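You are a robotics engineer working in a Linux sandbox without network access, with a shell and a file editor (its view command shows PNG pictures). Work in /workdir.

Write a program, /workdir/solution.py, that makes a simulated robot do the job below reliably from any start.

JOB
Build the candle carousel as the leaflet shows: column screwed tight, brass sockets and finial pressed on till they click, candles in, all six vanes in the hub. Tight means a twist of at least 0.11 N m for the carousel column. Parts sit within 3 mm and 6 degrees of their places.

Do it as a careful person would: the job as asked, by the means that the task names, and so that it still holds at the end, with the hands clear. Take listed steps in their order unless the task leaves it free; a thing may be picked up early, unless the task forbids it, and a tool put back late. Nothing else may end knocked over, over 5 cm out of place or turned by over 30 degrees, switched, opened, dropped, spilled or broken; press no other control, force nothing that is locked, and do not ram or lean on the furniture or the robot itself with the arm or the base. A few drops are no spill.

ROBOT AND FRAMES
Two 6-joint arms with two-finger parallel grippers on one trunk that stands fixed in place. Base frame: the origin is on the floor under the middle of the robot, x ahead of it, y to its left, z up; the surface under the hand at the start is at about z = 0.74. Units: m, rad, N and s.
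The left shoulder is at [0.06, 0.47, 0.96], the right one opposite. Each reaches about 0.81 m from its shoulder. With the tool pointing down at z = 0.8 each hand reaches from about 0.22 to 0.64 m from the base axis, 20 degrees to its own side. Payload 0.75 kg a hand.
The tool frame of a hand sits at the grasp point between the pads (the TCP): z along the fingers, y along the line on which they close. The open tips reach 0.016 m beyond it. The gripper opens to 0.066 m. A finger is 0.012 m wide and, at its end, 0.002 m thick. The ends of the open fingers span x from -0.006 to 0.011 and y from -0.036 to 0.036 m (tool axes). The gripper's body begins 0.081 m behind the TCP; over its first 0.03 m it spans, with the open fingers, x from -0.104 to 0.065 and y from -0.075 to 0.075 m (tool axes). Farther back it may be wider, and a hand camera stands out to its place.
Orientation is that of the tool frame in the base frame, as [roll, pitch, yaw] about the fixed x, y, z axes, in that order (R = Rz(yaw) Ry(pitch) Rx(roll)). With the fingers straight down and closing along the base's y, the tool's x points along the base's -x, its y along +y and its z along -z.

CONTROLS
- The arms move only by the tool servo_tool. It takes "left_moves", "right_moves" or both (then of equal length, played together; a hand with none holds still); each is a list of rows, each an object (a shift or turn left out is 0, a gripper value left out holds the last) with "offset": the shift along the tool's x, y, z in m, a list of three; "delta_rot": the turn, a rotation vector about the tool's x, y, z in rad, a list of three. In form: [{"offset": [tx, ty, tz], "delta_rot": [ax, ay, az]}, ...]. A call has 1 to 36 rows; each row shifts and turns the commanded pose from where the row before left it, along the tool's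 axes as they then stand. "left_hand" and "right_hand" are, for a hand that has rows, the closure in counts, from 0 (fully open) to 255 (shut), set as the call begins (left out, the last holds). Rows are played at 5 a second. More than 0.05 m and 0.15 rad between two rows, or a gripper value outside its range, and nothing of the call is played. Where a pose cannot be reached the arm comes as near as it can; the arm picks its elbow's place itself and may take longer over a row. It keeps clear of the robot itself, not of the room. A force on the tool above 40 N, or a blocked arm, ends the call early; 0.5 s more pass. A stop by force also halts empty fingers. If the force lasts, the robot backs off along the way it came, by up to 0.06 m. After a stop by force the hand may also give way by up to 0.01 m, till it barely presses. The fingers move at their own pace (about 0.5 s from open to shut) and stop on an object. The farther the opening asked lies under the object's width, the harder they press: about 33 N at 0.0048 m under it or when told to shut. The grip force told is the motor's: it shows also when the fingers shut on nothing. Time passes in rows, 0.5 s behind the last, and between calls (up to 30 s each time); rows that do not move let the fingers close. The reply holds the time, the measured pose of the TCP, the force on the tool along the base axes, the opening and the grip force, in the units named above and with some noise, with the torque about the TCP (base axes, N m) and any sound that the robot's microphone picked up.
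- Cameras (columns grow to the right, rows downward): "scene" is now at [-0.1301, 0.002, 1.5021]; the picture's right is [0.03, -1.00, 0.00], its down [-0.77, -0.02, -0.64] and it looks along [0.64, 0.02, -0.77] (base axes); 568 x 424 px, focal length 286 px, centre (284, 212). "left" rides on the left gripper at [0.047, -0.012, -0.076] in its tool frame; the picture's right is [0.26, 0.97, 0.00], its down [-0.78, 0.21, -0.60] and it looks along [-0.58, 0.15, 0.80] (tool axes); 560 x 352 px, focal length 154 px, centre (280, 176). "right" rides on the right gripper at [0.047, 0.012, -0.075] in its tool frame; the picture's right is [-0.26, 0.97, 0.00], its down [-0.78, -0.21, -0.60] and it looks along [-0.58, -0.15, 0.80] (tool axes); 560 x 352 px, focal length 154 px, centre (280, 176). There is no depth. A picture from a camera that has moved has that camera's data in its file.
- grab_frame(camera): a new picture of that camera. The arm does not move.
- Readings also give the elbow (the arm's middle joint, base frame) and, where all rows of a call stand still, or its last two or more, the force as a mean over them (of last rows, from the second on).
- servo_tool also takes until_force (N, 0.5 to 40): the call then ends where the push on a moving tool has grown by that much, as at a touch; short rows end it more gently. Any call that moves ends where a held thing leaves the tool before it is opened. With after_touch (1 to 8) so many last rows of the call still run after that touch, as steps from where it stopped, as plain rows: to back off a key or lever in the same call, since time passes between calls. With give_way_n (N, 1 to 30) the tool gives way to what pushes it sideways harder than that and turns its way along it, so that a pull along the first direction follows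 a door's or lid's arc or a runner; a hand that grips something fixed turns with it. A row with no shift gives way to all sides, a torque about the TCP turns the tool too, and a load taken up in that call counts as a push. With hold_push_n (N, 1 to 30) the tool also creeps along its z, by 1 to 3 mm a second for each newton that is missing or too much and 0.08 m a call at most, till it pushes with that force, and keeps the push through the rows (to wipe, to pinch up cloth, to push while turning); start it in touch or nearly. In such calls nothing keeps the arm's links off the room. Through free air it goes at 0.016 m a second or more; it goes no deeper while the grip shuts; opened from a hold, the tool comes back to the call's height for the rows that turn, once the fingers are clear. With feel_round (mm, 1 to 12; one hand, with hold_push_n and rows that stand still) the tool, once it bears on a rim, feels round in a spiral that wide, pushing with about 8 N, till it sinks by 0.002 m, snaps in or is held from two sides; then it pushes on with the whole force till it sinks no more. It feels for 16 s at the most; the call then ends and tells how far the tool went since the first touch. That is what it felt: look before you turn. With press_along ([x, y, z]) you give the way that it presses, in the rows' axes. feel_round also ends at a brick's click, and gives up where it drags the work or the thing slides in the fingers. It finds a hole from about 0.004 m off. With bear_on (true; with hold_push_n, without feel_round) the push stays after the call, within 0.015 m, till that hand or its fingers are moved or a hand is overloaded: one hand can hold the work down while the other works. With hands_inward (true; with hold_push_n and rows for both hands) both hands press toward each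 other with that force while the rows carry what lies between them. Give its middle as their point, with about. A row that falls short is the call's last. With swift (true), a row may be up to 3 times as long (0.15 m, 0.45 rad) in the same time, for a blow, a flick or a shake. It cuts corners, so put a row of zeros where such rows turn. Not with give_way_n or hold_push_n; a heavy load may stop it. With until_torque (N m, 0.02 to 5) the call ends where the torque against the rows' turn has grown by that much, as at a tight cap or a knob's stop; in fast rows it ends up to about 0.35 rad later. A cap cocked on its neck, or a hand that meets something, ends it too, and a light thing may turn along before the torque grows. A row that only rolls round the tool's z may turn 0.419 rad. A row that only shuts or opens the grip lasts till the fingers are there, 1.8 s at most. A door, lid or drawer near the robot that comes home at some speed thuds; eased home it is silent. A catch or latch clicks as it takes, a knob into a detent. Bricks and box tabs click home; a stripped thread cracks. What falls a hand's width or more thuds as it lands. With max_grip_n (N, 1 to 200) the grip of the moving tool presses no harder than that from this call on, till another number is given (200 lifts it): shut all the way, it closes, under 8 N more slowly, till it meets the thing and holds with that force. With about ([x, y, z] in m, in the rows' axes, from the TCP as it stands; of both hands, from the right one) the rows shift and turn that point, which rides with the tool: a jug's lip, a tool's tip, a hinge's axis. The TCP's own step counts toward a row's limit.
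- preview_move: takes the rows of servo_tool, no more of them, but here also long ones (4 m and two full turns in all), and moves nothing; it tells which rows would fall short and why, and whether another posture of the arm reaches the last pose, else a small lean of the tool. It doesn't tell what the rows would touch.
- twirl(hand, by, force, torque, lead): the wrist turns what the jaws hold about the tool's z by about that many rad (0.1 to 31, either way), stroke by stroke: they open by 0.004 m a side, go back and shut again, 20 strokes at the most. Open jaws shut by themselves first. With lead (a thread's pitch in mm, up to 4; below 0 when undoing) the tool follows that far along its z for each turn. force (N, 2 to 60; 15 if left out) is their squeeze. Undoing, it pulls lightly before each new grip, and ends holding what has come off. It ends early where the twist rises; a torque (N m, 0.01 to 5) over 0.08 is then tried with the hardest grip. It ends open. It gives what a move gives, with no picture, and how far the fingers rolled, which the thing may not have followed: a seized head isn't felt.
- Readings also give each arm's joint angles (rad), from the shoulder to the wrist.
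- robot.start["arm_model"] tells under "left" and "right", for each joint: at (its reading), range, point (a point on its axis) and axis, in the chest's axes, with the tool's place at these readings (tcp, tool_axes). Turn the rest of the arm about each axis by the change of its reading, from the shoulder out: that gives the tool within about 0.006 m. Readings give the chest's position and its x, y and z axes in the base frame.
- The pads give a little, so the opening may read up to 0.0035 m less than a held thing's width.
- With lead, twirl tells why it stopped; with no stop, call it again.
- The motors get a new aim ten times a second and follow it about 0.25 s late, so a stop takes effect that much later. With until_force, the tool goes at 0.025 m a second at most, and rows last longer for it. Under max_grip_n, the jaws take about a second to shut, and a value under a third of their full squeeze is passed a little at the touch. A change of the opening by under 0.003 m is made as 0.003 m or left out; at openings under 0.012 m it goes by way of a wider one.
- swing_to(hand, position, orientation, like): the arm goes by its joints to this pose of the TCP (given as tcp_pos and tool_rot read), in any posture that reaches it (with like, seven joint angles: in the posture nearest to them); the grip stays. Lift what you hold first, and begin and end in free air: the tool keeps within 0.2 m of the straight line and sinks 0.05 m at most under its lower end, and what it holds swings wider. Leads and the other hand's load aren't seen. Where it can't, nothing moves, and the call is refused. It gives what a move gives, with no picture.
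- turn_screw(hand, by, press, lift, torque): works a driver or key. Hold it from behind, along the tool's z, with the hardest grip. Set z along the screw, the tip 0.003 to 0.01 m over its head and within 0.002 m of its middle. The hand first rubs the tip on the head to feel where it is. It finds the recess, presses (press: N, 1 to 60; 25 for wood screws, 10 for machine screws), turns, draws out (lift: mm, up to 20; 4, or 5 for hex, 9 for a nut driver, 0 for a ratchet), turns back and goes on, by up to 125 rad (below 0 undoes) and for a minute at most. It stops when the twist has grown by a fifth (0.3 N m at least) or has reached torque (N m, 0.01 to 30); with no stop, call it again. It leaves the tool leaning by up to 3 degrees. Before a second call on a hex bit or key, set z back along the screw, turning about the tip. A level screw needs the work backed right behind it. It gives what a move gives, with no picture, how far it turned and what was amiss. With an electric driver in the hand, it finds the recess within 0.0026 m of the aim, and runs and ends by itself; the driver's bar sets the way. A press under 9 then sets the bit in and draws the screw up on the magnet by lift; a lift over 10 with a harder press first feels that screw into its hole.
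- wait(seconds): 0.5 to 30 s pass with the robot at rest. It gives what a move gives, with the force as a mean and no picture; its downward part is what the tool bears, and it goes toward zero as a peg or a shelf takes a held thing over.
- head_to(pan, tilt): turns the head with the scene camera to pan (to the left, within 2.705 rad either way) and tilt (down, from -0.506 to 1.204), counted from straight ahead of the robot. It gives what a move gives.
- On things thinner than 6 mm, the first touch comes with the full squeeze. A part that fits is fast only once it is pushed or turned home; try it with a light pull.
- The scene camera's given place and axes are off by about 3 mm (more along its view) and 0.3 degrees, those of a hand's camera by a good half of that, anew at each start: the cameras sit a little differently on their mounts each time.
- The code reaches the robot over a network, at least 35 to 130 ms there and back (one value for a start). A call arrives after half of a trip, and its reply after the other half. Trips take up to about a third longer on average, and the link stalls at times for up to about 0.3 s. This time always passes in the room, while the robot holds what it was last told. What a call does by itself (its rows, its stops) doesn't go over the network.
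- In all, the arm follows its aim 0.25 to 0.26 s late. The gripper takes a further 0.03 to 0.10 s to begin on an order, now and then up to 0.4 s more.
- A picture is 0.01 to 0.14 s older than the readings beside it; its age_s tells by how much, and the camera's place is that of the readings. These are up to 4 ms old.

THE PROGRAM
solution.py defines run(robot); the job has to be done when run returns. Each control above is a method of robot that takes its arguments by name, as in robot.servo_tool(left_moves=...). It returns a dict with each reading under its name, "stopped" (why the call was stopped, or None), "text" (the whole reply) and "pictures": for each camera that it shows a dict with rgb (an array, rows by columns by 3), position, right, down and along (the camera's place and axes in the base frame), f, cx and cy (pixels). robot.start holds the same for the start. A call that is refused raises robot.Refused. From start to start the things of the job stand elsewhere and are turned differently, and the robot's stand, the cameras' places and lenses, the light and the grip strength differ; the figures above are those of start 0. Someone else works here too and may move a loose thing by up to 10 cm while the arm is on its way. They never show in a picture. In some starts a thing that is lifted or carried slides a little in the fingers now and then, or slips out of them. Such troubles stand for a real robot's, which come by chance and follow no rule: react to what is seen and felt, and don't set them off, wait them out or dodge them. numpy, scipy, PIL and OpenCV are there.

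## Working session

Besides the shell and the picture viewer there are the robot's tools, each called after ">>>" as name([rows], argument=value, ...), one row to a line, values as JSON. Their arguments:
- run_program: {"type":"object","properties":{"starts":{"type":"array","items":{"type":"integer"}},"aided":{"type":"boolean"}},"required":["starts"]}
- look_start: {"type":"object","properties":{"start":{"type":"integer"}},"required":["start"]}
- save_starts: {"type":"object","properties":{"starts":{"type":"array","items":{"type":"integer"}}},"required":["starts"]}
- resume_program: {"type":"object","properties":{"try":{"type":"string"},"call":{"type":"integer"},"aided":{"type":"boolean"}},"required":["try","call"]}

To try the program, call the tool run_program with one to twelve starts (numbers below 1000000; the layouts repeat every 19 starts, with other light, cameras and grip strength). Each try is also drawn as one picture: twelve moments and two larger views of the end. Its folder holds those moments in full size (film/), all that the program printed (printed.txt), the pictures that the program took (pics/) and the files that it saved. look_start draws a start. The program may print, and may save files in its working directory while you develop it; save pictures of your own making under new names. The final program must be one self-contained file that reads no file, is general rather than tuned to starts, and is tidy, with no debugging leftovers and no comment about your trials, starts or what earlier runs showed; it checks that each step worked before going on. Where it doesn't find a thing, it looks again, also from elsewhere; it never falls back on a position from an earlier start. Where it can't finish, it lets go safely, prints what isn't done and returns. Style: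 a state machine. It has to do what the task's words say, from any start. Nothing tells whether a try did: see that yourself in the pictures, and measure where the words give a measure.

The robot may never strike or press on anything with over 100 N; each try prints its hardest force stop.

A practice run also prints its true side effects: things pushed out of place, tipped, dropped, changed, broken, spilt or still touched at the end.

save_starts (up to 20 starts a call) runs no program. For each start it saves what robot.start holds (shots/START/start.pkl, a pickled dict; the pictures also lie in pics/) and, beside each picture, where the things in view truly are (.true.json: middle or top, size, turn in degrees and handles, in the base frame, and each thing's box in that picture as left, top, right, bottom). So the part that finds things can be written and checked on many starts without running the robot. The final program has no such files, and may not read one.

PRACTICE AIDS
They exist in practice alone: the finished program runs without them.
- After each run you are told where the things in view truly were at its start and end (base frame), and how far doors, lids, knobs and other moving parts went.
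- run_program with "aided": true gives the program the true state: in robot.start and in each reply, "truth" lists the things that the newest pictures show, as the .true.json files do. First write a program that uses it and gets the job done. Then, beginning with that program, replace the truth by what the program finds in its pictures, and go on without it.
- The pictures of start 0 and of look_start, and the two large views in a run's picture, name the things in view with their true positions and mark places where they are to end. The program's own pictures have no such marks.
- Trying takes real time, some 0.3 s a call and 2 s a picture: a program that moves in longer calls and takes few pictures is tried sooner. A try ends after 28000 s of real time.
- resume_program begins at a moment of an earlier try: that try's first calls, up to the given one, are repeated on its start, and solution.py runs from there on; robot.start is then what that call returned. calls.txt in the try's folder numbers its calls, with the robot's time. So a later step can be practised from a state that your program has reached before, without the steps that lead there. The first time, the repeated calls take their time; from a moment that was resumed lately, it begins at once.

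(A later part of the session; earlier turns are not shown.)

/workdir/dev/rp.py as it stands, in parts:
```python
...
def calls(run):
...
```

```bash
cd /workdir/dev; cat m2_cal.py m8_find.py; cat sol.sh rp.py rec.py v.py
```

```text
# ------------------------------------------------------------------- views

class View:
    """A picture with its camera's read pose, and the true pose once that is known."""

    def __init__(self, camera, picture, joints=None, opening=0.0):
        self.camera, self.joints, self.opening = camera, joints, opening
        self.rgb = np.ascontiguousarray(picture['rgb'])
        self.f, self.centre = picture['f'], np.array([picture['cx'], picture['cy']]) - 0.5
        self.read = camera_pose(picture)
        self.T = self.read
        self.near = np.full(self.rgb.shape[:2], np.inf, np.float32)
        self.hiders, self.cache = [], {}

    @property
    def eye(self):
        return self.T[:3, 3]

    def project(self, points):
        """Pixels and depths of base-frame points (..., 3)."""
        p = (np.asarray(points) - self.eye) @ self.T[:3, :3]
        return p[..., :2] / np.maximum(p[..., 2:], 1e-3) * self.f + self.centre, p[..., 2]

    def rays(self, pixels):
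        p = (np.asarray(pixels, float) - self.centre) / self.f
        return np.concatenate([p, np.ones(p.shape[:-1] + (1,))], -1) @ self.T[:3, :3].T

    def on_level(self, pixels, z):
        d = self.rays(pixels)
        return self.eye + d * ((z - self.eye[2]) / np.minimum(d[..., 2], -1e-6))[..., None]

    def sees(self, pixels, depth):
        h, w = self.near.shape
        u, v = np.rint(np.moveaxis(np.clip(pixels, -9, 9999), -1, 0)).astype(int)
        inside = (depth > 0.015) & (u >= 2) & (u < w - 2) & (v >= 2) & (v < h - 2)
        return inside & (depth < self.near[np.clip(v, 0, h - 1), np.clip(u, 0, w - 1)])


def sample(image, pixels):
    """Bilinear values of a float32 image at pixels (..., 2)."""
    flat = np.clip(pixels, -9, 9999).reshape(-1, 2).astype(np.float32)
    count = len(flat)
    if not count:
        return np.zeros(pixels.shape[:-1] + image.shape[2:], np.float32)
    grid = np.pad(flat, ((0, -count % 256), (0, 0))).reshape(-1, 256, 2)
    out = cv2.remap(image, grid, None, cv2.INTER_LINEAR, borderMode=cv2.BORDER_REPLICATE)
    return out.reshape((-1,) + image.shape[2:])[:count].reshape(pixels.shape[:-1] + image.shape[2:])


# ------------------------------------------------------------- calibration

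def features(view):
    grey = cv2.cvtColor(view.rgb, cv2.COLOR_RGB2GRAY)
    grey = cv2.resize(grey, None, fx=1.5, fy=1.5, interpolation=cv2.INTER_CUBIC)
    mask = cv2.erode(np.isinf(view.near).astype(np.uint8), np.ones((9, 9), np.uint8))
    mask = cv2.resize(mask, grey.shape[::-1], interpolation=cv2.INTER_NEAREST)
    keys, marks = cv2.SIFT_create(1200, contrastThreshold=0.012).detectAndCompute(grey, mask)
    if marks is None:
        return np.zeros((0, 2)), np.zeros((0, 128), np.float32)
    pixels = (np.array([k.pt for k in keys]) + 0.25) / 1.5 - 0.5
    return pixels, np.sqrt(marks / marks.sum(1, keepdims=True))


def feature_tracks(views):
    """Spots seen in several views, as rows of (view, track, u, v)."""
    found = [features(v) for v in views]
    first = np.cumsum([0] + [len(f[0]) for f in found])
    root = np.arange(first[-1])

    def find(k):
        while root[k] != k:
            root[k] = k = root[root[k]]
        return k

    for i, j in itertools.combinations(range(len(views)), 2):
        (pi, mi), (pj, mj) = found[i], found[j]
        if min(len(pi), len(pj)) < 20 or views[i].T[:3, 2] @ views[j].T[:3, 2] < 0.5:
            continue
        score = mi @ mj.T
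        best, two = score.argmax(1), np.partition(score, -2, axis=1)[:, -2:]
        a = np.flatnonzero((1 - two[:, 1] < 0.6 * (1 - two[:, 0])) & (score.argmax(0)[best] == np.arange(len(best))))
        b = best[a]
        if len(a) < 12:
            continue
        xi, xj = (pi[a] - views[i].centre) / views[i].f, (pj[b] - views[j].centre) / views[j].f
        _, good = cv2.findEssentialMat(xi, xj, np.eye(3), cv2.RANSAC, 0.999, 0.006)
        if good is not None and good.sum() >= 10:
            for k in np.flatnonzero(good):
                root[find(first[i] + a[k])] = find(first[j] + b[k])
    groups = {}
    for i, (pixels, _) in enumerate(found):
        for k, pixel in enumerate(pixels):
            groups.setdefault(find(first[i] + k), []).append((i, *pixel))
    tracks = [g for g in groups.values() if len({row[0] for row in g}) >= max(3, 0.9 * len(g))]
    return np.array([(i, n, u, v) for n, g in enumerate(tracks) for i, u, v in g]).reshape(-1, 4)


class Rig:
    """Both arms and the head camera, calibrated against each other on what they see."""

    SPREAD = np.concatenate([Chain.SPREAD, Chain.SPREAD, [.003, .003, .005, .005, .005, .005]])

    def __init__(self, start):
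        self.chain = {hand: Chain(hand, start) for hand in HANDS}
        self.head_error = np.zeros(6)
        self.information = np.diag(self.SPREAD ** -2)

    def true_camera(self, view, errors=None):
        errors = self.errors() if errors is None else errors
        n = len(Chain.SPREAD)
        if view.camera == 'scene':
            return view.read @ pose(errors[-6:-3], errors[-3:])
        k = HANDS.index(view.camera)
        return self.chain[view.camera].true_camera(view.read, view.joints, errors[k * n:k * n + n])

    def errors(self):
        return np.concatenate([self.chain[hand].error for hand in HANDS] + [self.head_error])

    def adopt(self, errors, views):
        n = len(Chain.SPREAD)
        self.chain['left'].error, self.chain['right'].error, self.head_error = np.split(errors, [n, 2 * n])
        for view in views:
            view.T = self.true_camera(view)

    def rates(self, views):
        """How each view's eye shifts and turns with each of the errors."""
        errors = self.errors()
        T = np.array([self.true_camera(view) for view in views])
        moved = np.array([[self.true_camera(view, errors + 1e-5 * e) for e in np.eye(len(errors))] for view in views])
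        shifts = moved[..., :3, 3] - T[:, None, :3, 3]
        return shifts / 1e-5, rotvec((moved @ inv(T)[:, None]).reshape(-1, 4, 4)).reshape(shifts.shape) / 1e-5

    def calibrate(self, views):
        """Bundle adjustment of the reading errors on spots that several views share."""
        rows = feature_tracks(views)
        cam, spot, pixel = rows[:, 0].astype(int), rows[:, 1].astype(int), rows[:, 2:]
        f = np.array([v.f for v in views])[cam, None]
        slope = (pixel - np.array([v.centre for v in views])[cam]) / f
        spread, errors, count = self.SPREAD, self.errors(), spot.max() + 1
        weight = np.ones(len(cam))

        def per_spot(values):
            out = np.zeros((count,) + values.shape[1:])
            np.add.at(out, spot, values)
            return out

        for step in range(24):
            T = np.array([view.T for view in views])
            if step % 4 == 0:
                d_eye, d_turn = self.rates(views)
            R, eye = T[cam, :3, :3], T[cam, :3, 3]
            if step < 12:
                ray = unit(np.einsum('nij,nj->ni', R, np.c_[slope, np.ones(len(cam))]))
                across = (np.eye(3) - ray[:, :, None] * ray[:, None, :]) * weight[:, None, None]
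                normal = per_spot(across) + 1e-9 * np.eye(3)
                X = np.linalg.solve(normal, per_spot(across @ eye[..., None]))[..., 0]
                wide = np.linalg.eigvalsh(normal)[:, 0] > 0.004 * per_spot(weight)
            arm = X[spot] - eye
            local = np.einsum('nji,nj->ni', R, arm)
            depth = np.maximum(local[:, 2:], 0.02)
            miss = (local[:, :2] / depth - slope) * f
            scale = max(0.45, 12 * 0.75 ** step)
            weight = (wide[spot] & (local[:, 2] > 0.05)) / (1 + (norm(miss) / scale) ** 2) ** (1 if step < 14 else 1.5) + 1e-9
            J = np.concatenate([np.eye(2) + np.zeros((len(cam), 1, 1)), -(local[:, :2] / depth)[..., None]], 2)
            JX = (J * (f / depth)[..., None]) @ np.swapaxes(R, 1, 2)
            JE = np.cross(JX, arm[:, None]) @ np.swapaxes(d_turn[cam], 1, 2) - JX @ np.swapaxes(d_eye[cam], 1, 2)
            w = (weight / (2 * scale) ** 2)[:, None, None]
            XT = np.swapaxes(JX, 1, 2) * w
            V = np.linalg.inv(per_spot(XT @ JX) + 10 * np.eye(3))
            W, g = per_spot(XT @ JE), per_spot(XT @ miss[..., None])
            flat, flat_w = JE.reshape(-1, len(errors)), (JE * w).reshape(-1, len(errors))
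            H = flat_w.T @ flat - W.reshape(-1, len(errors)).T @ (V @ W).reshape(-1, len(errors)) + np.diag(spread ** -2)
            b = flat_w.T @ miss.ravel() - W.reshape(-1, len(errors)).T @ (V @ g).ravel() + errors / spread ** 2
            change = -np.linalg.solve(H, b)
            errors = errors + change
            X = X - (V @ (g + W @ change[:, None]))[..., 0]
            self.adopt(errors, views)
        self.information = H

# ----------------------------------------------------------- finding things

class Palette:
    """Tells materials apart by tone: log brightness, redness and blueness against the mat's."""

    TONES = {'green': ((-0.1, -0.03, -0.01), (0.17, 0.04, 0.03)), 'wood': ((-0.25, 0.36, -0.05), (0.38, 0.075, 0.08)),
             'dark': ((-1.1, 0.32, 0.28), (0.33, 0.075, 0.06)), 'red': ((-1.42, 1.33, 1.16), (0.35, 0.33, 0.26)),
             'brass': ((-0.44, 0.34, -0.6), (0.6, 0.13, 0.27)), 'cream': ((0.56, 0.03, 0.1), (0.15, 0.055, 0.055)),
             'table': ((0.0, 0.23, 0.02), (0.23, 0.06, 0.05)), 'other': ((-1.0, 0.0, 0.2), (1.8, 0.5, 0.5))}
    NAMES = list(TONES)[:6]
    SHEAR = np.array([[1, 0, 0], [0.11, 1, 0], [0, 0.7, 1]], np.float32)

    def __init__(self):
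        self.cast = {camera: np.array([0.09, -0.38]) for camera in HANDS + ('scene',)}
        self.ground = shift(0.47, 0.05, TABLE_HEIGHT)

    @staticmethod
    def tones(view):
        rgb = cv2.GaussianBlur(view.rgb.astype(np.float32), (0, 0), 0.6)
        r, g, b = (np.log(rgb + 10) - 0.3 * np.log(280 - rgb)).transpose(2, 0, 1)
        return np.dstack([g, r - g, b - g])

    def ground_tones(self, view, tones, half):
        pixel, depth = view.project(apply(self.ground, box(*np.linspace(-half, half, 40).T, (0,))))
        return sample(tones, pixel[view.sees(pixel, depth)])

    def balance(self, views, mat):
        self.ground = mat.T
        for camera in self.cast:
            tones = np.vstack([self.ground_tones(v, self.tones(v), 0.9 * MAT_HALF) for v in views if v.camera == camera])
            self.cast[camera] = np.median(tones[:, 1:], 0)
        for view in views:
            view.cache.pop('materials', None)

    def materials(self, view):
        """Each pixel's likelihood (0 to 255) of showing each material."""
        if 'materials' not in view.cache:
            tones = self.tones(view)
            ground = self.ground_tones(view, tones, MAT_HALF + 0.04)
            level = np.percentile(ground[:, 0] if len(ground) > 40 else tones[np.isinf(view.near), 0], 60)
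            tones = (tones - np.r_[level, self.cast[view.camera]].astype(np.float32)) @ self.SHEAR.T
            odds = np.dstack([(1 + np.square((tones - mean) / spread) @ np.ones(3, np.float32) / 6) ** -4.5 / spread.prod()
                              for mean, spread in np.array(list(self.TONES.values()), np.float32)])
            view.cache['materials'] = (255 * odds[..., :6] / odds.sum(-1, keepdims=True)).astype(np.uint8)
        return view.cache['materials']

    def agreement(self, views, points, known=()):
        """How well the views agree that each point is of each material (0 to 1), leaving known things aside."""
        points = points.astype(np.float32)
        total, weight = np.zeros((len(points), 6), np.float32), np.full((len(points), 6), 0.03, np.float32)
        for view in views:
            local = (points - view.eye.astype(np.float32)) @ view.T[:3, :3].astype(np.float32)
            pixel = local[:, :2] * (np.float32(view.f) / np.maximum(local[:, 2:], 1e-3)) + view.centre.astype(np.float32)
            seen = np.flatnonzero(view.sees(pixel, local[:, 2]))
            free = np.ones((6,) + view.near.shape, np.uint8)
            for thing in known:
                for piece, name in zip(thing.shape.pieces, thing.shape.materials):
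                    corners, depth = view.project(apply(thing.T, piece))
                    if name and depth.min() > 0.01:
                        outline, layer = cv2.convexHull(np.rint(corners).astype(np.int32)), free[self.NAMES.index(name)]
                        cv2.polylines(cv2.fillConvexPoly(layer, outline, 0), [outline], True, 0, 3)
            u, v = np.rint(pixel[seen]).astype(int).T
            worth = (view.f / 700) ** 2 / np.maximum(np.square(local[seen]).sum(1, keepdims=True), 0.03)
            total[seen] += sample(self.materials(view), pixel[seen]) * free[:, v, u].T * worth
            weight[seen] += (155 + 100 * free[:, v, u].T) * worth
        return np.square(total / weight)


class Volume:
    """For each cell of a box, how well the views agree that it holds each material."""

    def __init__(self, palette, views, low, high, step, known=()):
        self.low, self.step = np.asarray(low, float), step
        size = np.rint((np.asarray(high) - self.low) / step).astype(int) + 1
        self.cells = (np.indices(size).reshape(3, -1).T * step + self.low).astype(np.float32)
        self.table = palette.agreement(views, self.cells, known).reshape(*size, 6)

    def erase(self, shape, T, margin):
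        near = np.flatnonzero(np.all(abs(self.cells - apply(T, shape.middle)) < shape.radius + margin, 1))
        self.table.reshape(-1, 6)[near[shape.depth_outside(apply(inv(T), self.cells[near])) < margin]] = 0

    def match(self, shape, poses):
        """How much more of the shape's materials there is just inside it than just outside."""
        points, names, weights = shape.probes
        index = np.rint((apply(poses, points) - self.low) / self.step).astype(int)
        cells = np.ravel_multi_index(np.moveaxis(index, -1, 0), self.table.shape[:3], mode='clip')
        return self.table.reshape(-1, 6)[cells, [Palette.NAMES.index(name) for name in names]] @ weights


def best_views(views, points, count):
    """The views that show some points in most detail."""
    worth = [np.mean(view.sees(*view.project(points)) * (view.f / norm(points - view.eye)) ** 2) for view in views]
    return [views[k] for k in np.argsort(worth)[::-1][:count] if worth[k] > 0]


class Silhouettes:
    """Cut-outs of the views around one place, to compare with a shape's silhouettes."""

    def __init__(self, palette, views, shape, centre, others, reach):
        self.shape, self.size = shape, int(np.clip(2 * reach / 0.0009, 60, 130))
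        self.names = sorted(set(filter(None, shape.materials)))
        size, layers, lenses, tiles = self.size, [Palette.NAMES.index(name) for name in self.names], [], []
        for view in views:
            T, f = pose(view.eye, arc(EZ, unit(centre - view.eye))), size / 2 * norm(centre - view.eye) / reach
            lenses.append(np.array([[f, 0, size / 2, 0], [0, f, size / 2, 0], [0, 0, 1, 0]]) @ inv(T))
            rays = np.dstack([*(np.indices((size, size))[::-1] - size / 2) / f, np.ones((size, size))])
            pixel, depth = view.project(apply(T, rays * norm(centre - view.eye)))
            colour = [sample(smoothed(view, 0.6), pixel + step) for step in ((-.8, 0), (.8, 0), (0, -.8), (0, .8))]
            edges = edge_strength(*colour[:2]) ** 2 + edge_strength(*colour[2:]) ** 2
            tiles.append((*sample(palette.materials(view), pixel).transpose(2, 0, 1)[layers] / 255,
                          edges / (edges + 0.25 ** 2), view.sees(pixel, depth)))
        *shown, edges, seen = np.swapaxes(tiles, 0, 1)
        self.lenses, self.canvas = np.array(lenses), np.zeros(np.shape(shown), np.uint8)
        for other, T in others:
            self.draw([(self.names.index(name), self.pixels(piece, T[None])[0])
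                       for piece, name in zip(other.pieces, other.materials) if name in self.names])
        weight = seen * (self.canvas == 0)
        shown = shown - np.sum(shown * weight, (2, 3), keepdims=True) / (weight.sum((2, 3), keepdims=True) + 1)
        self.image = np.stack([shown * weight, edges * weight, weight], -1).astype(np.float32).reshape(-1, size, 3)

    def pixels(self, corners, poses):
        p = np.c_[corners, np.ones(len(corners))] @ np.swapaxes(self.lenses @ poses[:, None], -1, -2)
        return np.clip(8 * p[..., :2] / np.maximum(p[..., 2:], 0.01), -9999, 9999).astype(np.int32, order='C')

    def draw(self, pieces):
        for layer, outlines in pieces:
            for tile, corners in zip(self.canvas[layer], outlines):
                cv2.fillConvexPoly(tile, cv2.convexHull(corners), 1, cv2.LINE_8, 3)

    def match(self, poses):
        """How well the pictures show the shape's materials over its silhouettes and edges around them (0 to 1)."""
        pieces = [(self.names.index(name), self.pixels(piece[::1 + len(piece) // 48], poses))
                  for piece, name in zip(self.shape.pieces, self.shape.materials) if name]
        scores, whole = [], np.sum(self.image[..., 0] ** 2) + 1e-6
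        for k in range(len(poses)):
            self.canvas[:] = 0
            self.draw([(layer, outlines[k]) for layer, outlines in pieces])
            mask = self.canvas.reshape(-1, self.size)
            shown, _, weight, _ = cv2.mean(self.image, mask)
            _, edges, rim, _ = cv2.mean(self.image, mask - cv2.erode(mask, None))
            scores.append(0.6 * shown * np.sqrt(cv2.countNonZero(mask) / (weight + 1e-6) / whole) + 0.4 * edges / (rim + 0.05))
        return np.array(scores)


def climb(poses, judge, centre, spread, rng, counts, trials):
    """Improve many poses by trial, going on with fewer and fewer of the best. `judge` mends and scores them."""
    poses, scores = judge(poses)
    for k, count in enumerate(counts):
        keep = np.argsort(-scores)[:count]
        poses, scores = poses[keep], scores[keep]
        for _ in range(max(1, trials // len(keep))):
            change = rng.normal(size=(len(keep), 6)) * (rng.random((len(keep), 6)) < 0.5) * spread * 0.35 ** (k / len(counts))
            middle = apply(poses, centre)
            tried, tried_scores = judge(pose(middle + change[:, :3], change[:, 3:]) @ shift(-middle) @ poses)
            better = tried_scores > scores
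            poses[better], scores[better] = tried[better], tried_scores[better]
    return poses[np.argsort(-scores)]


def distinct(shape, poses, angle):
    """The first of each group of poses that are turned alike."""
    keys = poses[:, :3, 2]
    if shape.order:
        spin = shape.order * np.arctan2(poses[:, 1, 0], poses[:, 0, 0])
        keys = np.c_[keys, np.cos(spin) / shape.order, np.sin(spin) / shape.order]
    kept = []
    while len(poses):
        kept.append(poses[0])
        apart = norm(keys - keys[0]) > angle
        poses, keys = poses[apart], keys[apart]
    return np.array(kept)


def find_level(palette, views, shape, guess, reach, spin, rng):
    """A fit for a big level thing, within a reach (x, y) and a turn of a guess."""
    corners, margin = apply(guess, shape.corners), np.r_[np.add(reach, 0.05), 0]
    volume = Volume(palette, views, corners.min(0) - margin, corners.max(0) + margin, 0.007 + 0.015 * shape.radius)
    fits = []
    for x, y, yaw in rng.uniform(-1, 1, (4, 3, 1500)) * np.r_[reach, spin][:, None]:
        T = climb(guess @ shift(x, y, 0) @ turn(2, yaw), lambda poses: (poses, volume.match(shape, poses)),
                  np.zeros(3), np.array([0.03, 0.03, 0, 0, 0, min(spin, 0.06)]), rng, [100, 30, 10], 500)[0]
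        fits.append(refine(shape, T, views, reach=(10, 8, 6, 4, 3, 2, 1.5), spread=(0.02, 0.02, 1e-4, 1e-4, 1e-4, 0.1)))
        fits[-1].worth = fits[-1].score + volume.match(shape, T[None])[0]
    return max(fits, key=lambda fit: fit.worth)


def turn_to_pins(palette, views, T):
    """The foot's pose, turned about its axis to where the brass of its pins shows."""
    brass = palette.agreement(views, apply(T, ring(62, 22, 180) / 1000))[:, Palette.NAMES.index('brass')]
    brass = ndimage.gaussian_filter1d(np.sqrt(brass).reshape(4, -1).sum(0), 1.0, mode='wrap')
    return T @ turn(2, brass.argmax() * np.pi / 90 - np.pi / 4)


class Search:
    """Looks for parts that lie about within a box."""

    def __init__(self, palette, views, mat, known, low, high, rng):
        self.palette, self.views, self.mat, self.rng = palette, views, mat, rng
        self.volume, self.known = Volume(palette, views, low, high, 0.003, known), []
        for thing in known:
            self.explain(thing.shape, thing.T)

    def explain(self, shape, T):
        self.volume.erase(shape, T, 0.005)
        self.known.append((shape, T))

    def grounded(self, shape, poses, float_up_to):
        gap = heights(self.mat.T, apply(poses, shape.skin[::len(shape.skin) // 150 + 1])).min(1)
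        lift = np.clip(gap, 0, float_up_to)
        return shift(0, 0, lift - gap) @ poses

    def guesses(self, shape, cells, counts):
        """Poses in which the shape might rest with its main material at the cells, the likeliest first."""
        def judge(poses):
            poses = self.grounded(shape, poses, 0)
            return poses, self.volume.match(shape, poses)

        rng, hull = self.rng, ConvexHull(shape.corners)
        a, b, c = np.moveaxis(shape.corners[hull.simplices], 1, 0)
        area = norm(np.cross(b - a, c - a))
        down = hull.equations[rng.choice(len(area), len(cells), p=area / area.sum()), :3]
        down[::8] = -EZ
        poses = turn(2, rng.uniform(0, 2 * np.pi, len(cells))) @ laid(down)
        points, names, weights = shape.probes
        inner = rng.choice(points[(weights > 0) & (names == shape.materials[0])], len(cells))
        poses = shift(cells - np.einsum('nij,nj->ni', poses[:, :3, :3], inner)) @ poses
        spread = np.array([0.007, 0.007, 0, 0, 0, 0.007 / shape.radius + 0.07])
        return climb(poses, judge, shape.middle, spread, rng, counts, 3000)

    def leads(self, shape):
        """Cells of one place after another where the part may be, the likeliest first."""
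        cells, untried = self.volume.cells, np.ones(len(self.volume.cells))
        while True:
            mass = self.volume.table[..., Palette.NAMES.index(shape.materials[0])].astype(float)
            mass = np.maximum(mass - ndimage.uniform_filter(mass, (25, 25, 1)), 0).ravel() ** 2 + 1e-12
            if np.max(mass * untried) < 0.002:
                return
            best = self.guesses(shape, cells[self.rng.choice(len(mass), 6000, p=mass * untried / (mass @ untried))], [2000, 1000, 300])[0]
            near = np.flatnonzero(norm(cells[:, :2] - apply(best, shape.middle)[:2]) < shape.radius + 0.02)
            near = near[shape.depth_outside(apply(inv(best), cells[near])) < 0.012]
            untried[near] = 1e-6
            yield cells[self.rng.choice(near, 1500, p=mass[near] / mass[near].sum())]

    def find(self, kinds, seeds=()):
        """Fits for as many of these kinds of part (all of one material) as can be seen."""
        wanted, found, doubtful = list(kinds), [], []

        def accept(fit, least):
            surface = apply(fit.T, SHAPES[fit.kind].skin)
            apart = all(np.mean(shape.depth_outside(apply(inv(T), surface)) < 0.001) < 0.35 for shape, T in self.known)
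            if fit.kind in wanted and fit.worth > least and apart:
                wanted.remove(fit.kind)
                found.append(fit)
                self.explain(SHAPES[fit.kind], fit.T)

        for kind, T in seeds:
            if self.volume.match(SHAPES[kind], T[None])[0] > 0.08:
                accept(self.fit(kind, T[None], ()), 1.1)
        for cells in itertools.islice(self.leads(SHAPES[kinds[0]]), len(wanted) + 8 if wanted else 0):
            fits = [self.fit(kind, self.guesses(SHAPES[kind], cells, [1000, 700, 500, 500])) for kind in sorted(set(kinds))]
            doubtful.append(max(fits, key=lambda fit: fit.worth))
            accept(doubtful[-1], 1.15)
            if not wanted:
                break
        for fit in sorted(doubtful, key=lambda fit: -fit.worth):
            accept(fit, 0.92)
        return found

    def fit(self, kind, poses, counts=(30, 20, 12, 8, 6)):
        """The pose near some rough ones that the pictures bear out best."""
        def likely(poses):
            return silhouettes.match(poses) - 3 * (apply(poses, shape.middle)[:, 2] - centre[2]) - 0.03 * (poses[:, 2, 2] < -0.7)

        def judge(poses):
            poses = self.grounded(shape, poses, 0.016)
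            return poses, likely(poses)

        shape, widths = SHAPES[kind], (3, 2.5, 2, 1.5, 1.2)
        centre, reach = apply(poses[0], shape.middle), 1.25 * shape.radius + 0.01
        poses = distinct(shape, poses[norm(apply(poses, shape.middle) - centre) < shape.radius], 0.15)[:100]
        views = best_views(self.views, apply(poses[0], shape.probes[0]), 9)
        near = [(other, T) for other, T in self.known if other.depth_outside(apply(inv(T), centre)) < reach + 0.03]
        silhouettes = Silhouettes(self.palette, views, shape, centre, near, reach)
        spread = np.repeat([0.003, 0.08 + 0.003 / shape.radius], 3)
        upright = shift(centre - shape.middle) @ turn(2, np.arange(6) * 0.17)
        upright = climb(upright, judge, shape.middle, spread * [1, 1, 1, 0, 0, 1], self.rng, (6, 3, 2), 24)[0]
        poses = distinct(shape, climb(poses, judge, shape.middle, spread, self.rng, counts, 130), 0.06)[:4]
        fits = [refine(shape, T, views, near, reach=widths) for T in poses]
        for T in [max(fits, key=lambda fit: fit.score).T, upright]:
            down = shape.rests[np.argmin(shape.rests @ T[2, :3])]
            T = self.grounded(shape, turned(T, arc(T[:3, :3] @ down, -EZ), apply(T, shape.middle))[None], 0.016)[0]
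            fits.append(refine(shape, T, views, near, reach=widths, spread=(0.01, 0.01, 0.01, 0.01, 0.01, 0.2)))
        for fit, cover in zip(fits, likely(np.array([fit.T for fit in fits]))):
            fit.kind, fit.worth = kind, fit.score + cover
        return max(fits, key=lambda fit: fit.worth + 0.02 * (fit in fits[len(poses):]))
#!/bin/bash
# sol.sh [checkpoint|-] [max troubles] [stop expr]: installs a dev solution with a frozen copy of the library
cd /workdir/dev; ./mk.sh; python3 -c "import lib" || exit 1
P=None; [ -n "$1" ] && [ "$1" != "-" ] && P="'$1'"
cat > /workdir/solution.py <<EOT
import sys; sys.path.insert(0,'/workdir/dev')
from hooks import *
count=[0]
def stop(B,name):
    count[0]+=name in('recover','seek')
    return count[0]>${2:-3} or (${3:-False})
def run(robot): start(robot,$P,stop)
EOT
"""dev: load recorded calls"""
import pickle, cv2, numpy as np
def calls(run):
    out=[]
    with open(f'/workdir/runs/{run}/calls.pkl','rb') as f:
        while True:
            try: n,k,r=pickle.load(f)
            except EOFError: break
            if isinstance(r,dict):
                for p in r.get('pictures',{}).values():
                    if p['rgb'].ndim<3: p['rgb']=cv2.imdecode(p['rgb'],cv2.IMREAD_COLOR)
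            out.append((n,k,r))
    return out

import pickle, time, os, sys
np.set_printoptions(suppress=True, precision=4, linewidth=190)
class Recorder:
    """dev only: counts and logs calls"""
    def __init__(s, robot, n=0):
        s.robot, s.start, s.n, s.Refused = robot, robot.start, n, robot.Refused
        s.f = open('calls.pkl', 'ab'); s.last = robot.start
        if not n: pickle.dump(('start', {}, robot.start), s.f)
    def __getattr__(s, name):
        def call(**k):
            s.n += 1
            try: r = getattr(s.robot, name)(**k)
            except s.Refused as e:
                print('REFUSED', s.n, name, e); pickle.dump((name, k, e.args), s.f); raise
            light = dict(r); light['pictures'] = {c: {**p, 'rgb': cv2.imencode('.png', np.ascontiguousarray(p['rgb']), [cv2.IMWRITE_PNG_COMPRESSION, 1])[1]} for c, p in r.get('pictures', {}).items()}
            pickle.dump((name, k, light), s.f); s.f.flush()
            if 'left_tcp_pos' in r:
                s.last = r
                extra = [l for l in r['text'].split('\n') if l and not l.startswith(('left', 'right', 'chest', 'head', 't:'))]
                if extra: print(f'   [{s.n} {name} t={r["t"]}]', ' | '.join(extra))
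            return r
        return call
def mm(v): return np.round(np.asarray(v) * 1000, 1)
def deg(v): return np.round(np.degrees(v), 1)
import sys,cv2,glob,numpy as np
run=sys.argv[1]; rows=[]
for a in sys.argv[2:]:
    for f in sorted(glob.glob(f'/workdir/runs/{run}/n/{int(a):04d}_*.jpg')):
        im=cv2.imread(f)
        for k in range(im.shape[1]//299):
            t=cv2.resize(im[:,k*(im.shape[1]//(im.shape[1]//299)):][:,:300],(300,300)); cv2.rectangle(t,(0,0),(130,20),(0,0,0),-1); cv2.putText(t,f.split('/')[-1][:-4],(2,15),0,.5,(0,255,255),1); rows.append(t)
rows+=[rows[0]*0]*(-len(rows)%4); cv2.imwrite('/workdir/v/a.png',np.vstack([np.hstack(rows[i:i+4]) for i in range(0,len(rows),4)]))
```

```bash
cd /workdir; ls runs | tail; cat runs/028_start3/log.txt | head -80; ls runs/028_start3 runs/028_start3/film
```

```text
026_start9
027_start0
027_start10
027_start12
027_start13
027_start2
027_start5
027_start8
028_start3
028_start8
0 == survey 0s
65 found [('hub', (1.26))] of 1
65 found [('candle', (1.26)), ('candle', (1.35)), ('candle', (1.4)), ('candle', (1.48))] of 4
65 found [('vane', (1.45)), ('vane', (1.42)), ('vane', (1.37)), ('vane', (1.44)), ('vane', (1.52)), ('vane', (1.14))] of 6
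65 found [('column', (1.46))] of 1
65 found [('socket', (1.39)), ('socket', (1.42)), ('socket', (1.19)), ('finial', (1.37)), ('socket', (1.3))] of 5
65 == choose 121s
65 == choose_site 121s
65 site [-55. -180.  0.] [(0.744), (0.497)]
65 == choose 121s
65 == clear_site 121s
65 plan socket aside 3.3 w19.7 R0@[-102 -205]t0(0.0) R0@[-96 -35]t0(0.0) R0@[-96 -35]t0(0.0) R0(0.4)
65 == approach socket 123s
71 refit socket [(1.53), (1.53)] d[-0.1 0.9 -0.4] r[0. -0.5 0. ]
71 plan socket aside 2.4 w19.7 R0@[-102 -204]t0(-1.0) R0@[-107 -40]t0(0.0) R0@[-107 -40]t0(0.0) R0(0.4)
71 == grasp socket 142s
75 close 0.66 0.56 d[0.1 -0.1 -0.1] r[-0.2 -0.3 0. ]
80 shut [-0.1 0.2 -0.1] width 18.3 19.7
82 held 0.61 80 d[-0.6 0.  0.4] r[0. -0.7 -0. ] w 18.3
82 == set_down socket 156s
84 held 0.67 80 d[-0.1 0.  0.1] r[-0. -0.4 -0. ] w 18.3
87 down [-4.  1. -2.1]
90 == choose socket 166s
90 == clear_site socket 166s
90 plan foot 2.1 w8.0 R45@[55 0]t0(0.6) R45(0.7)
90 == approach foot 167s
96 built foot 0.59 205 d[0.9 -0.3 -0.5] r[-0.2 0. -0.3]
96 plan foot 1.1 w8.0 R45@[56 0]t0(-0.4) R45(0.7)
96 == grasp foot 172s
100 close 0.61 0.67 d[-0.  0.2 0. ] r[-0.2 0.1 0.1]
103 shut [0.6 -0.6 -0.5] width 6.9 8.0
105 held 0.62 53 d[-0.2 0.1 0.1] r[-0.2 -0.9 0.2] w 6.9
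105 == set_down foot 189s
106   [106 servo_tool t=187.0] stops so far: 1, the hardest at 40 N | stopped in row 4 (right hand): the force on the tool passed its limit at 40 N (the readings are from after the stop); the commanded pose is now the measured one
106 == recover foot 193s
107   [107 swing_to t=187.9] stops so far: 1, the hardest at 40 N
108   [108 servo_tool t=188.8] stops so far: 1, the hardest at 40 N
108 == set_down foot 199s
109   [109 servo_tool t=190.3] stops so far: 2, the hardest at 40 N | stopped in row 4 (right hand): the arm was blocked; the commanded pose is now the measured one
109 == recover foot 204s
110   [110 swing_to t=191.1] stops so far: 2, the hardest at 40 N
111   [111 servo_tool t=192.0] stops so far: 2, the hardest at 40 N
111 == set_down foot 210s
112   [112 servo_tool t=193.7] stops so far: 3, the hardest at 40 N | stopped in row 4 (right hand): the arm was blocked; the commanded pose is now the measured one
112 == recover foot 215s
runs/028_start3:
calls.pkl
calls.txt
film
film.png
log.txt
n
pics
printed.txt
s
solution.py

runs/028_start3/film:
00_0s.png
01_10s.png
02_22s.png
03_40s.png
04_52s.png
05_67s.png
06_89s.png
07_101s.png
08_146s.png
09_164s.png
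10_184s.png
11_194s.png
```

View /workdir/runs/028_start3/film.png

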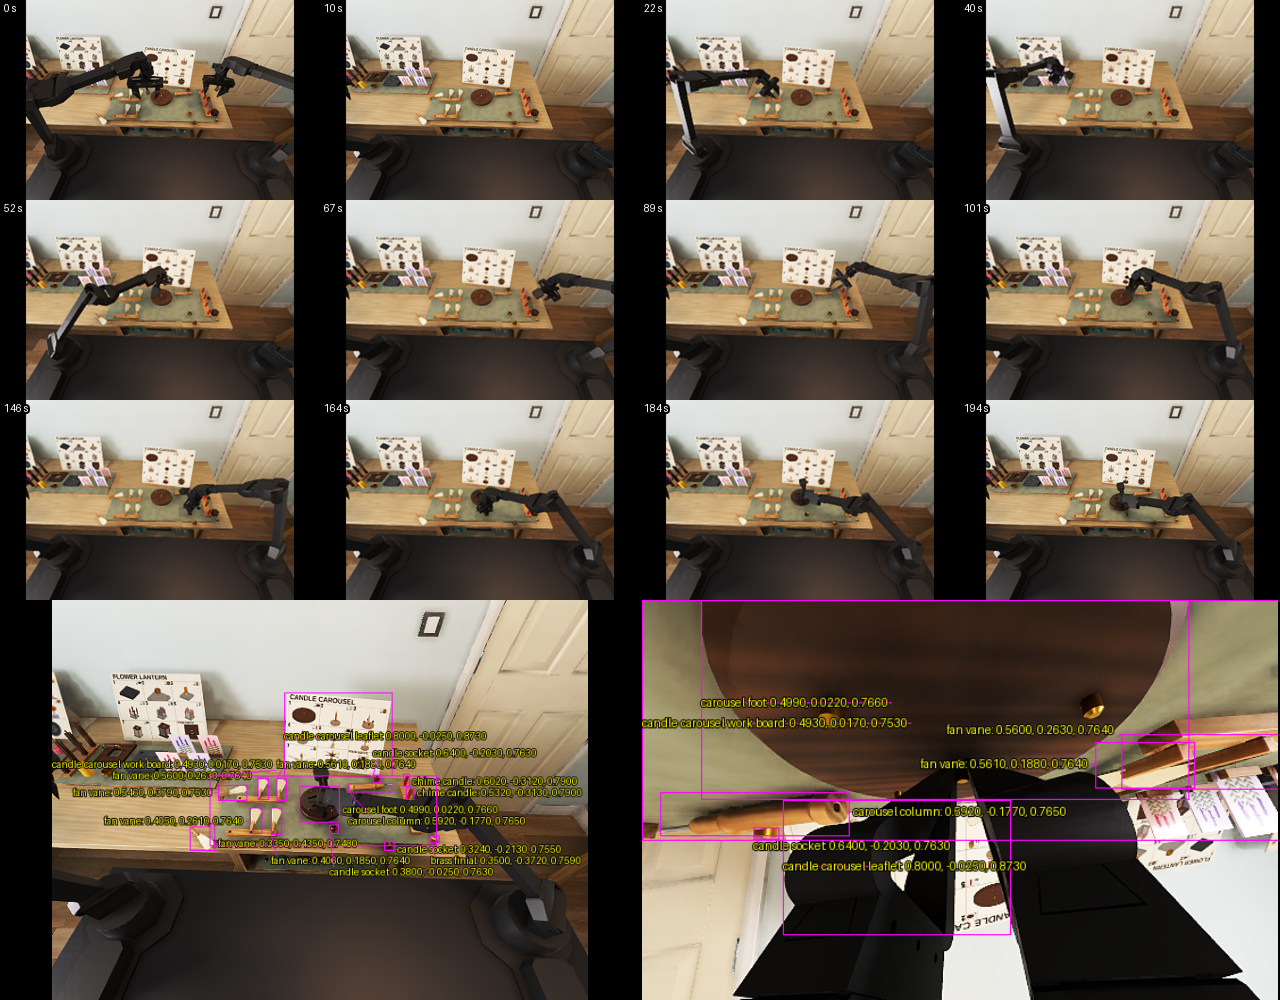

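```bash
cd /workdir/dev; python3 -c "
import rp,numpy as np
C=rp.calls('028_start3')
for i in range(102,113):
    n,k,r=C[i]
    if 'right_tcp_pos' in r: print(i,n,len(k.get('right_moves',[])),r['right_tcp_pos'],r['right_tool_rot'],r['right_ft_force'],r['right_wrist_torque'],r['right_gripper_width'],r['right_joint angles'])
print(C[106][1])
"; cat ../runs/028_start3/printed.txt; head -120 ../runs/028_start8/log.txt
```

```text
102 servo_tool 3 [0.5478, 0.0154, 0.7863] [-2.988, 0.773, -2.709] [-1.9, -2.1, -0.6] [-0.04, 0.03, -0.06] 0.0213 [0.916, 1.114, 0.0, 0.836, -0.784, 0.702, 1.033]
103 servo_tool 6 [0.5479, 0.0164, 0.7866] [-2.993, 0.777, -2.707] [-0.5, -0.7, -1.1] [-0.02, 0.0, 0.04] 0.0069 [0.915, 1.114, 0.0, 0.836, -0.784, 0.695, 1.031]
104 servo_tool 4 [0.5456, 0.0126, 0.7865] [-2.969, 0.756, -2.704] [2.8, 2.3, -4.6] [0.09, 0.03, 0.06] 0.0069 [0.918, 1.112, 0.0, 0.834, -0.771, 0.73, 1.018]
106 servo_tool 14 [0.532, 0.009, 0.7906] [-2.953, 0.738, -2.707] [-6.9, -8.1, -0.3] [-0.14, -0.01, -0.03] 0.007 [0.935, 1.068, 0.0, 0.904, -0.789, 0.747, 1.054]
107 swing_to 0 [0.5318, 0.0087, 0.7869] [-2.958, 0.731, -2.712] [2.6, 4.0, -3.7] [0.11, 0.01, 0.04] 0.0069 [0.934, 1.073, 0.0, 0.899, -0.777, 0.747, 1.047]
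108 servo_tool 1 [0.5306, 0.0069, 0.7861] [-2.96, 0.717, -2.721] [0.1, 0.6, -5.2] [0.17, -0.08, 0.03] 0.0069 [0.934, 1.073, 0.0, 0.895, -0.761, 0.761, 1.038]
109 servo_tool 15 [0.5203, 0.0126, 0.7866] [-2.948, 0.716, -2.698] [-2.4, -0.9, 3.1] [-0.04, 0.01, -0.06] 0.007 [0.955, 1.065, 0.0, 0.913, -0.773, 0.764, 1.049]
110 swing_to 0 [0.5204, 0.0126, 0.7866] [-2.948, 0.716, -2.698] [-0.4, -2.3, 2.4] [0.13, -0.11, 0.01] 0.0069 [0.955, 1.065, 0.0, 0.913, -0.773, 0.764, 1.047]
111 servo_tool 1 [0.518, 0.0094, 0.7868] [-2.948, 0.703, -2.711] [6.7, 9.4, -5.6] [0.17, -0.04, 0.05] 0.007 [0.955, 1.054, 0.0, 0.927, -0.763, 0.775, 1.049]
112 servo_tool 17 [0.4983, 0.0193, 0.787] [-2.942, 0.689, -2.681] [-4.1, -4.8, 1.5] [0.04, 0.01, -0.01] 0.007 [0.988, 1.037, 0.0, 0.958, -0.757, 0.778, 1.051]
{'right_moves': [{'offset': [-0.0213, 0.005, -0.0272], 'delta_rot': [-0.021, -0.027, 0.005]}, {'offset': [-0.0235, 0.0027, -0.0274], 'delta_rot': [-0.02, -0.03, 0.011]}, {'offset': [0.0152, -0.0142, -0.0056], 'delta_rot': [0.064, 0.041, 0.092]}, {'offset': [0.014, -0.0166, -0.0056], 'delta_rot': [0.068, 0.032, 0.091]}, {'offset': [0.0121, -0.0191, -0.0054], 'delta_rot': [0.073, 0.022, 0.09]}, {'offset': [0.0098, -0.0213, -0.0051], 'delta_rot': [0.075, 0.011, 0.09]}, {'offset': [0.0071, -0.0232, -0.0046], 'delta_rot': [0.076, -0.001, 0.09]}, {'offset': [0.0041, -0.0247, -0.0041], 'delta_rot': [0.075, -0.013, 0.091]}, {'offset': [0.0009, -0.0256, -0.0034], 'delta_rot': [0.072, -0.025, 0.091]}, {'offset': [-0.0026, -0.0261, -0.0027], 'delta_rot': [0.066, -0.036, 0.091]}, {'offset': [0.0293, -0.0158, 0.0331], 'delta_rot': [0.072, 0.0, -0.064]}, {'offset': [0.017, -0.0081, 0.0171], 'delta_rot': [0.037, 0.0, -0.037]}, {'offset': [0, 0, 0]}, {'offset': [0, 0, 0]}]}
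set_down: stopped in row 4 (right hand): the force on the tool passed its limit at 40 N (the readings are from after the stop); the commanded pose is now the measured one
set_down: stopped in row 4 (right hand): the arm was blocked; the commanded pose is now the measured one
set_down: stopped in row 4 (right hand): the arm was blocked; the commanded pose is now the measured one
stopped at 112
calls 112 215s cpu 61s
0 == survey 0s
65 found [('hub', (1.42))] of 1
65 found [('candle', (1.18)), ('candle', (1.16)), ('candle', (1.15)), ('candle', (1.38))] of 4
65 found [('vane', (1.15)), ('vane', (1.28)), ('vane', (1.27)), ('vane', (1.47)), ('vane', (1.26)), ('vane', (1.1))] of 6
65 found [('column', (1.11))] of 1
65 found [('socket', (1.34)), ('socket', (1.31)), ('socket', (1.2)), ('socket', (1.25)), ('finial', (1.28))] of 5
65 == choose 142s
65 == choose_site 142s
65 site [-55. 10.  0.] [(0.5), (0.73)]
65 == choose 142s
65 == clear_site 142s
65 plan foot 0.2 w8.0 L15@[55 0]t0(0.1) L15(0.1)
65 == approach foot 142s
73 built foot 0.62 166 d[-1. -0.5 0.1] r[-0. 0. 0.]
73 plan foot -0.8 w8.0 L15@[54 0]t0(-0.9) L15(0.1)
73 == grasp foot 164s
77 close 0.61 0.66 d[-0.1 0.2 -0.1] r[-0. -0. -0.1]
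79 shut [0. 0.4 0.8] width 7.0 8.0
81 held 0.46 49 d[-0.4 -0.1 -0.2] r[0.2 -1.3 -0.1] w 7.0
81 == set_down foot 177s
83 held 0.7 52 d[-0.1 -0.1 0.2] r[0.1 -0.2 -0. ] w 7.0
88 down [-3.  2.8 -0.5]
91 == choose foot 195s
91 plan column 2.0 w22.0 R31@[-40 -506]t91(0.4) R60(1.2)
91 == approach column 195s
99 refit column [(1.17), (1.15)] d[-0.3 -0.3 -0.7] r[0.1 -0.4 0.2]
99 plan column 1.0 w22.0 R31@[-40 -506]t91(-0.7) R60(1.2)
99 == grasp column 204s
103 close 0.55 0.47 d[-0.  0.1 0.1] r[-0.  0.1 -0.1]
106 shut [0.5 -0.5 0.5] width 20.6 22.0
108 held 0.43 94 d[0.8 0.1 -0.2] r[-0.  0.7 0.1] w 20.6
108 == mount column 212s
114 held 0.47 94 d[-0.1 0.1 0.3] r[-0. 0. 0.] w 20.6
114 built foot 0.51 132 d[1. -1.2 -0.2] r[-0.  0.2 0.3]
128 peck [0. 0.] [0.6 -1.2 4.9] tool [0.6 -0.7 -1. ]
130 sunk 4.6 [-6.78 -8.92 6.17]
133 == check column 255s
137 check column 0.53 170 d[2.3 1.4 0.4] r[0.3 0.2 -0. ]
137 == choose column 258s
137 == screw column 258s
145 column 0.56 d[2. 3.5 5. ] r[0.3 -0.3 -0. ]
177 stroke 0 136.0 [0.8 -0.6] [-0.02 0.02 0.02 0.04 0.02 0.02 0.04 0.02 0.06 0.  0.  0.05 0.04]
210 stroke 1 134.9 [1.2 -0.8] [0.01 0.02 0.04 0.02 0.04 0.06 0.08 0.06 0.06 0.06 -0.  0.04 0.02]
243 stroke 2 133.5 [1. -0.7] [0.  0.04 0.03 0.04 0.04 0.04 0.06 0.06 0.04 0.05 0.06 0.04 0.04]
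277 stroke 3 131.7 [2.1 -0.7] [0.01 0.04 0.03 0.04 0.04 0.07 0.07 0.07 0.02 0.07 0.06 0.02 0.04]
307 stroke 4 130.2 [2.3 -0.5] [0.02 0.04 0.02 0.04 0.07 0.04 0.05 0.08 0.06 0.04 0.16 0.18 0.18]
309 rise 0.13833333333333334
310 == choose column 768s
310 plan socket 1.6 w19.7 L30@[10 -161]t0(0.3) L30(0.3)
310 == approach socket 768s
316 refit socket [(1.46), (1.47)] d[-0.5 -0.7 -0.7] r[0.1 -0.7 0. ]
316 plan socket 0.6 w19.7 L30@[10 -161]t0(-0.7) L30(0.3)
316 == grasp socket 775s
320 close 0.65 0.61 d[0.1 0. 0. ] r[0. -0.3 0. ]
322 shut [-0.7 -0.5 -0.1] width 18.5 19.7
324 held 0.59 71 d[0.2 -0.  0.7] r[0.  0.2 -0. ] w 18.5
324 == mount socket 786s
330 held 0.55 71 d[0.2 -0. -0.1] r[-0.  0.2 0. ] w 18.5
330 built foot 0.61 158 d[1.7 -1.2 -0.5] r[0. -0.1 -0.9]
344 peck [0. 0.] [0.9 1.1 6.1] tool [0.9 0.9 -0.6]
345 press 5 [-0.1 0.2 4.6] [-2.65 0.53 6.66] 
346 press 11 [0. 0.2 3.7] [2.73 -2.17 10.44] 
347 press 17 [-0.4 1.5 1.9] [4.79 -2.59 14.78] 
348 press 22 [-0.1 2.1 1.2] [4.8 -2.36 20.14] 
349 press 27 [-0.4 2.5 0.3] [6.17 -2.98 21.36] 
350 press 32 [-0.4 2.8 0. ] [5.99 -3.74 23.65] 
363 peck [-0.2 -0.2] [-0.7 1.5 0.6] tool [1.2 -0.7 -0.8]
364 press 5 [0.2 0.1 0.5] [-0.63 0.15 6.9 ] 
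365 press 11 [0. 0.2 0.4] [-1.32 -0.57 11.77] 
366 press 17 [0.1 0.3 0.3] [2.09 -2.34 16.23] 
367 press 22 [0.2 0.4 0.1] [3.18 -2.48 21.62] 
368 press 27 [-0.  0.6 -0.3] [5.42 -2.75 30.04] 
369 press 32 [0.  0.6 -0.4] [6.17 -3.56 31.29] 
382 peck [0. -0.5] [-1.2 0.6 1.6] tool [0.5 -1.2 -0.3]
383 press 5 [-0.4 0.1 0.2] [-2.67 0.5  5.28] 
384 press 11 [-0.4 0.2 -0. ] [3.45 -1.42 13.76] 
385 press 17 [-0.4 0.3 -0. ] [3.95 -2.66 14.53] 
386 press 22 [-0.4 0.4 -0.2] [6.32 -3.25 20.51] 
387 press 27 [-0.4 0.5 -0.1] [8.91 -3.89 28.58] 
388 press 32 [-0.4 0.6 -0.2] [7.16 -3.75 32.17] 
401 peck [0. -0.8] [-0.2 0.5 0.8] tool [0.4 -0.2 -0.2]
402 press 5 [-0.1 0.1 0.3] [-2.93 0.72 5.61] 
403 press 11 [-0.1 -0.1 0.4] [0.18 -0.93 11.38] 
404 press 17 [-0.  0.  0.3] [6.13 -3.57 15.29] 
405 press 22 [-0.1 0.1 0.2] [2.74 -1.91 20.51] 
406 press 27 [-0.1 0.2 0.1] [5.91 -4.08 23.1 ] 
407 press 32 [-0.1 0.3 -0.4] [6.25 -3.54 31.62] 
418 peck [0.2 -1.2] [-1.1 -1.4 0.5] tool [-1.2 -1.1 0.7]
419 press 5 [0.4 -0.1 0.2] [1.91 2.46 13.55] 
420 press 11 [0.4 -0.1 0.1] [4.27 -1.05 16.22] 
421 press 17 [0.5 0. 0.1] [3.15 -1.8 20.26] 
422 press 22 [0.4 0. -0.1] [8.76 -4.09 24.62] 
423 press 27 [0.2 0.3 -0.4] [3.94 -2.88 27.23] 
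424 press 32 [0.1 0.4 -0.5] [6.19 -3.7 30.86] 
426 == mount socket 1109s
432 held 0.33 71 d[-0.6 -0.  0.6] r[-0. -0.3 0. ] w 18.5
432 built foot 0.07 150 d[-0.4 0.1 -0.1] r[0. -0. -0.2]
456 built foot 0.03 520 d[1.8 0.7 0. ] r[0.  0. -2.1]
456 == mount socket 1221s
456 == set_down socket 1221s
460 held 0.34 70 d[-1.1 0.  0.3] r[0. -0.1 -0. ] w 18.5
468 down [0.4 -1.4 -0.5]
471 == choose socket 1260s
471 plan socket 4.9 w19.7 L15@[66 23]t0(0.1) L15@[-111 -215]t0(0.2) R15@[-111 -215]t0(0.1) R15(0.7)
471 == approach socket 1261s
477 refit socket [(1.44), (1.43)] d[1.7 -3.5 -0.9] r[-0.1 -0.3 -0. ]
477 plan socket 3.6 w19.7 L15@[68 19]t0(-0.9) L15@[-120 -213]t0(0.1) R15@[-120 -213]t0(0.1) R15(0.7)
477 == grasp socket 1276s
481 close 0.65 0.71 d[0.1 -0.1 0.1] r[-0.2 -0.5 -0. ]
486 shut [0.1 -0.1 0. ] width 18.5 19.7
488 held 0.66 79 d[-0.7 -0.  0.5] r[-0. -0.1 0. ] w 18.5
488 == set_down socket 1289s
490 held 0.64 79 d[-0.1 0.  0.4] r[-0.  0.3 0. ] w 18.5
494 down [-1.6 2. -2.1]
497 == choose socket 1310s
497 plan socket 1.1 w19.7 R15@[-122 -210]t0(0.1) R15(0.7)
497 == approach socket 1310s
505 refit socket [(1.35), (1.38)] d[0.1 0.7 -0.2] r[4.7 7.5 0. ]
505 plan socket 0.1 w19.7 R13@[-122 -209]t9(-0.9) R15(0.7)
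505 == grasp socket 1320s
```

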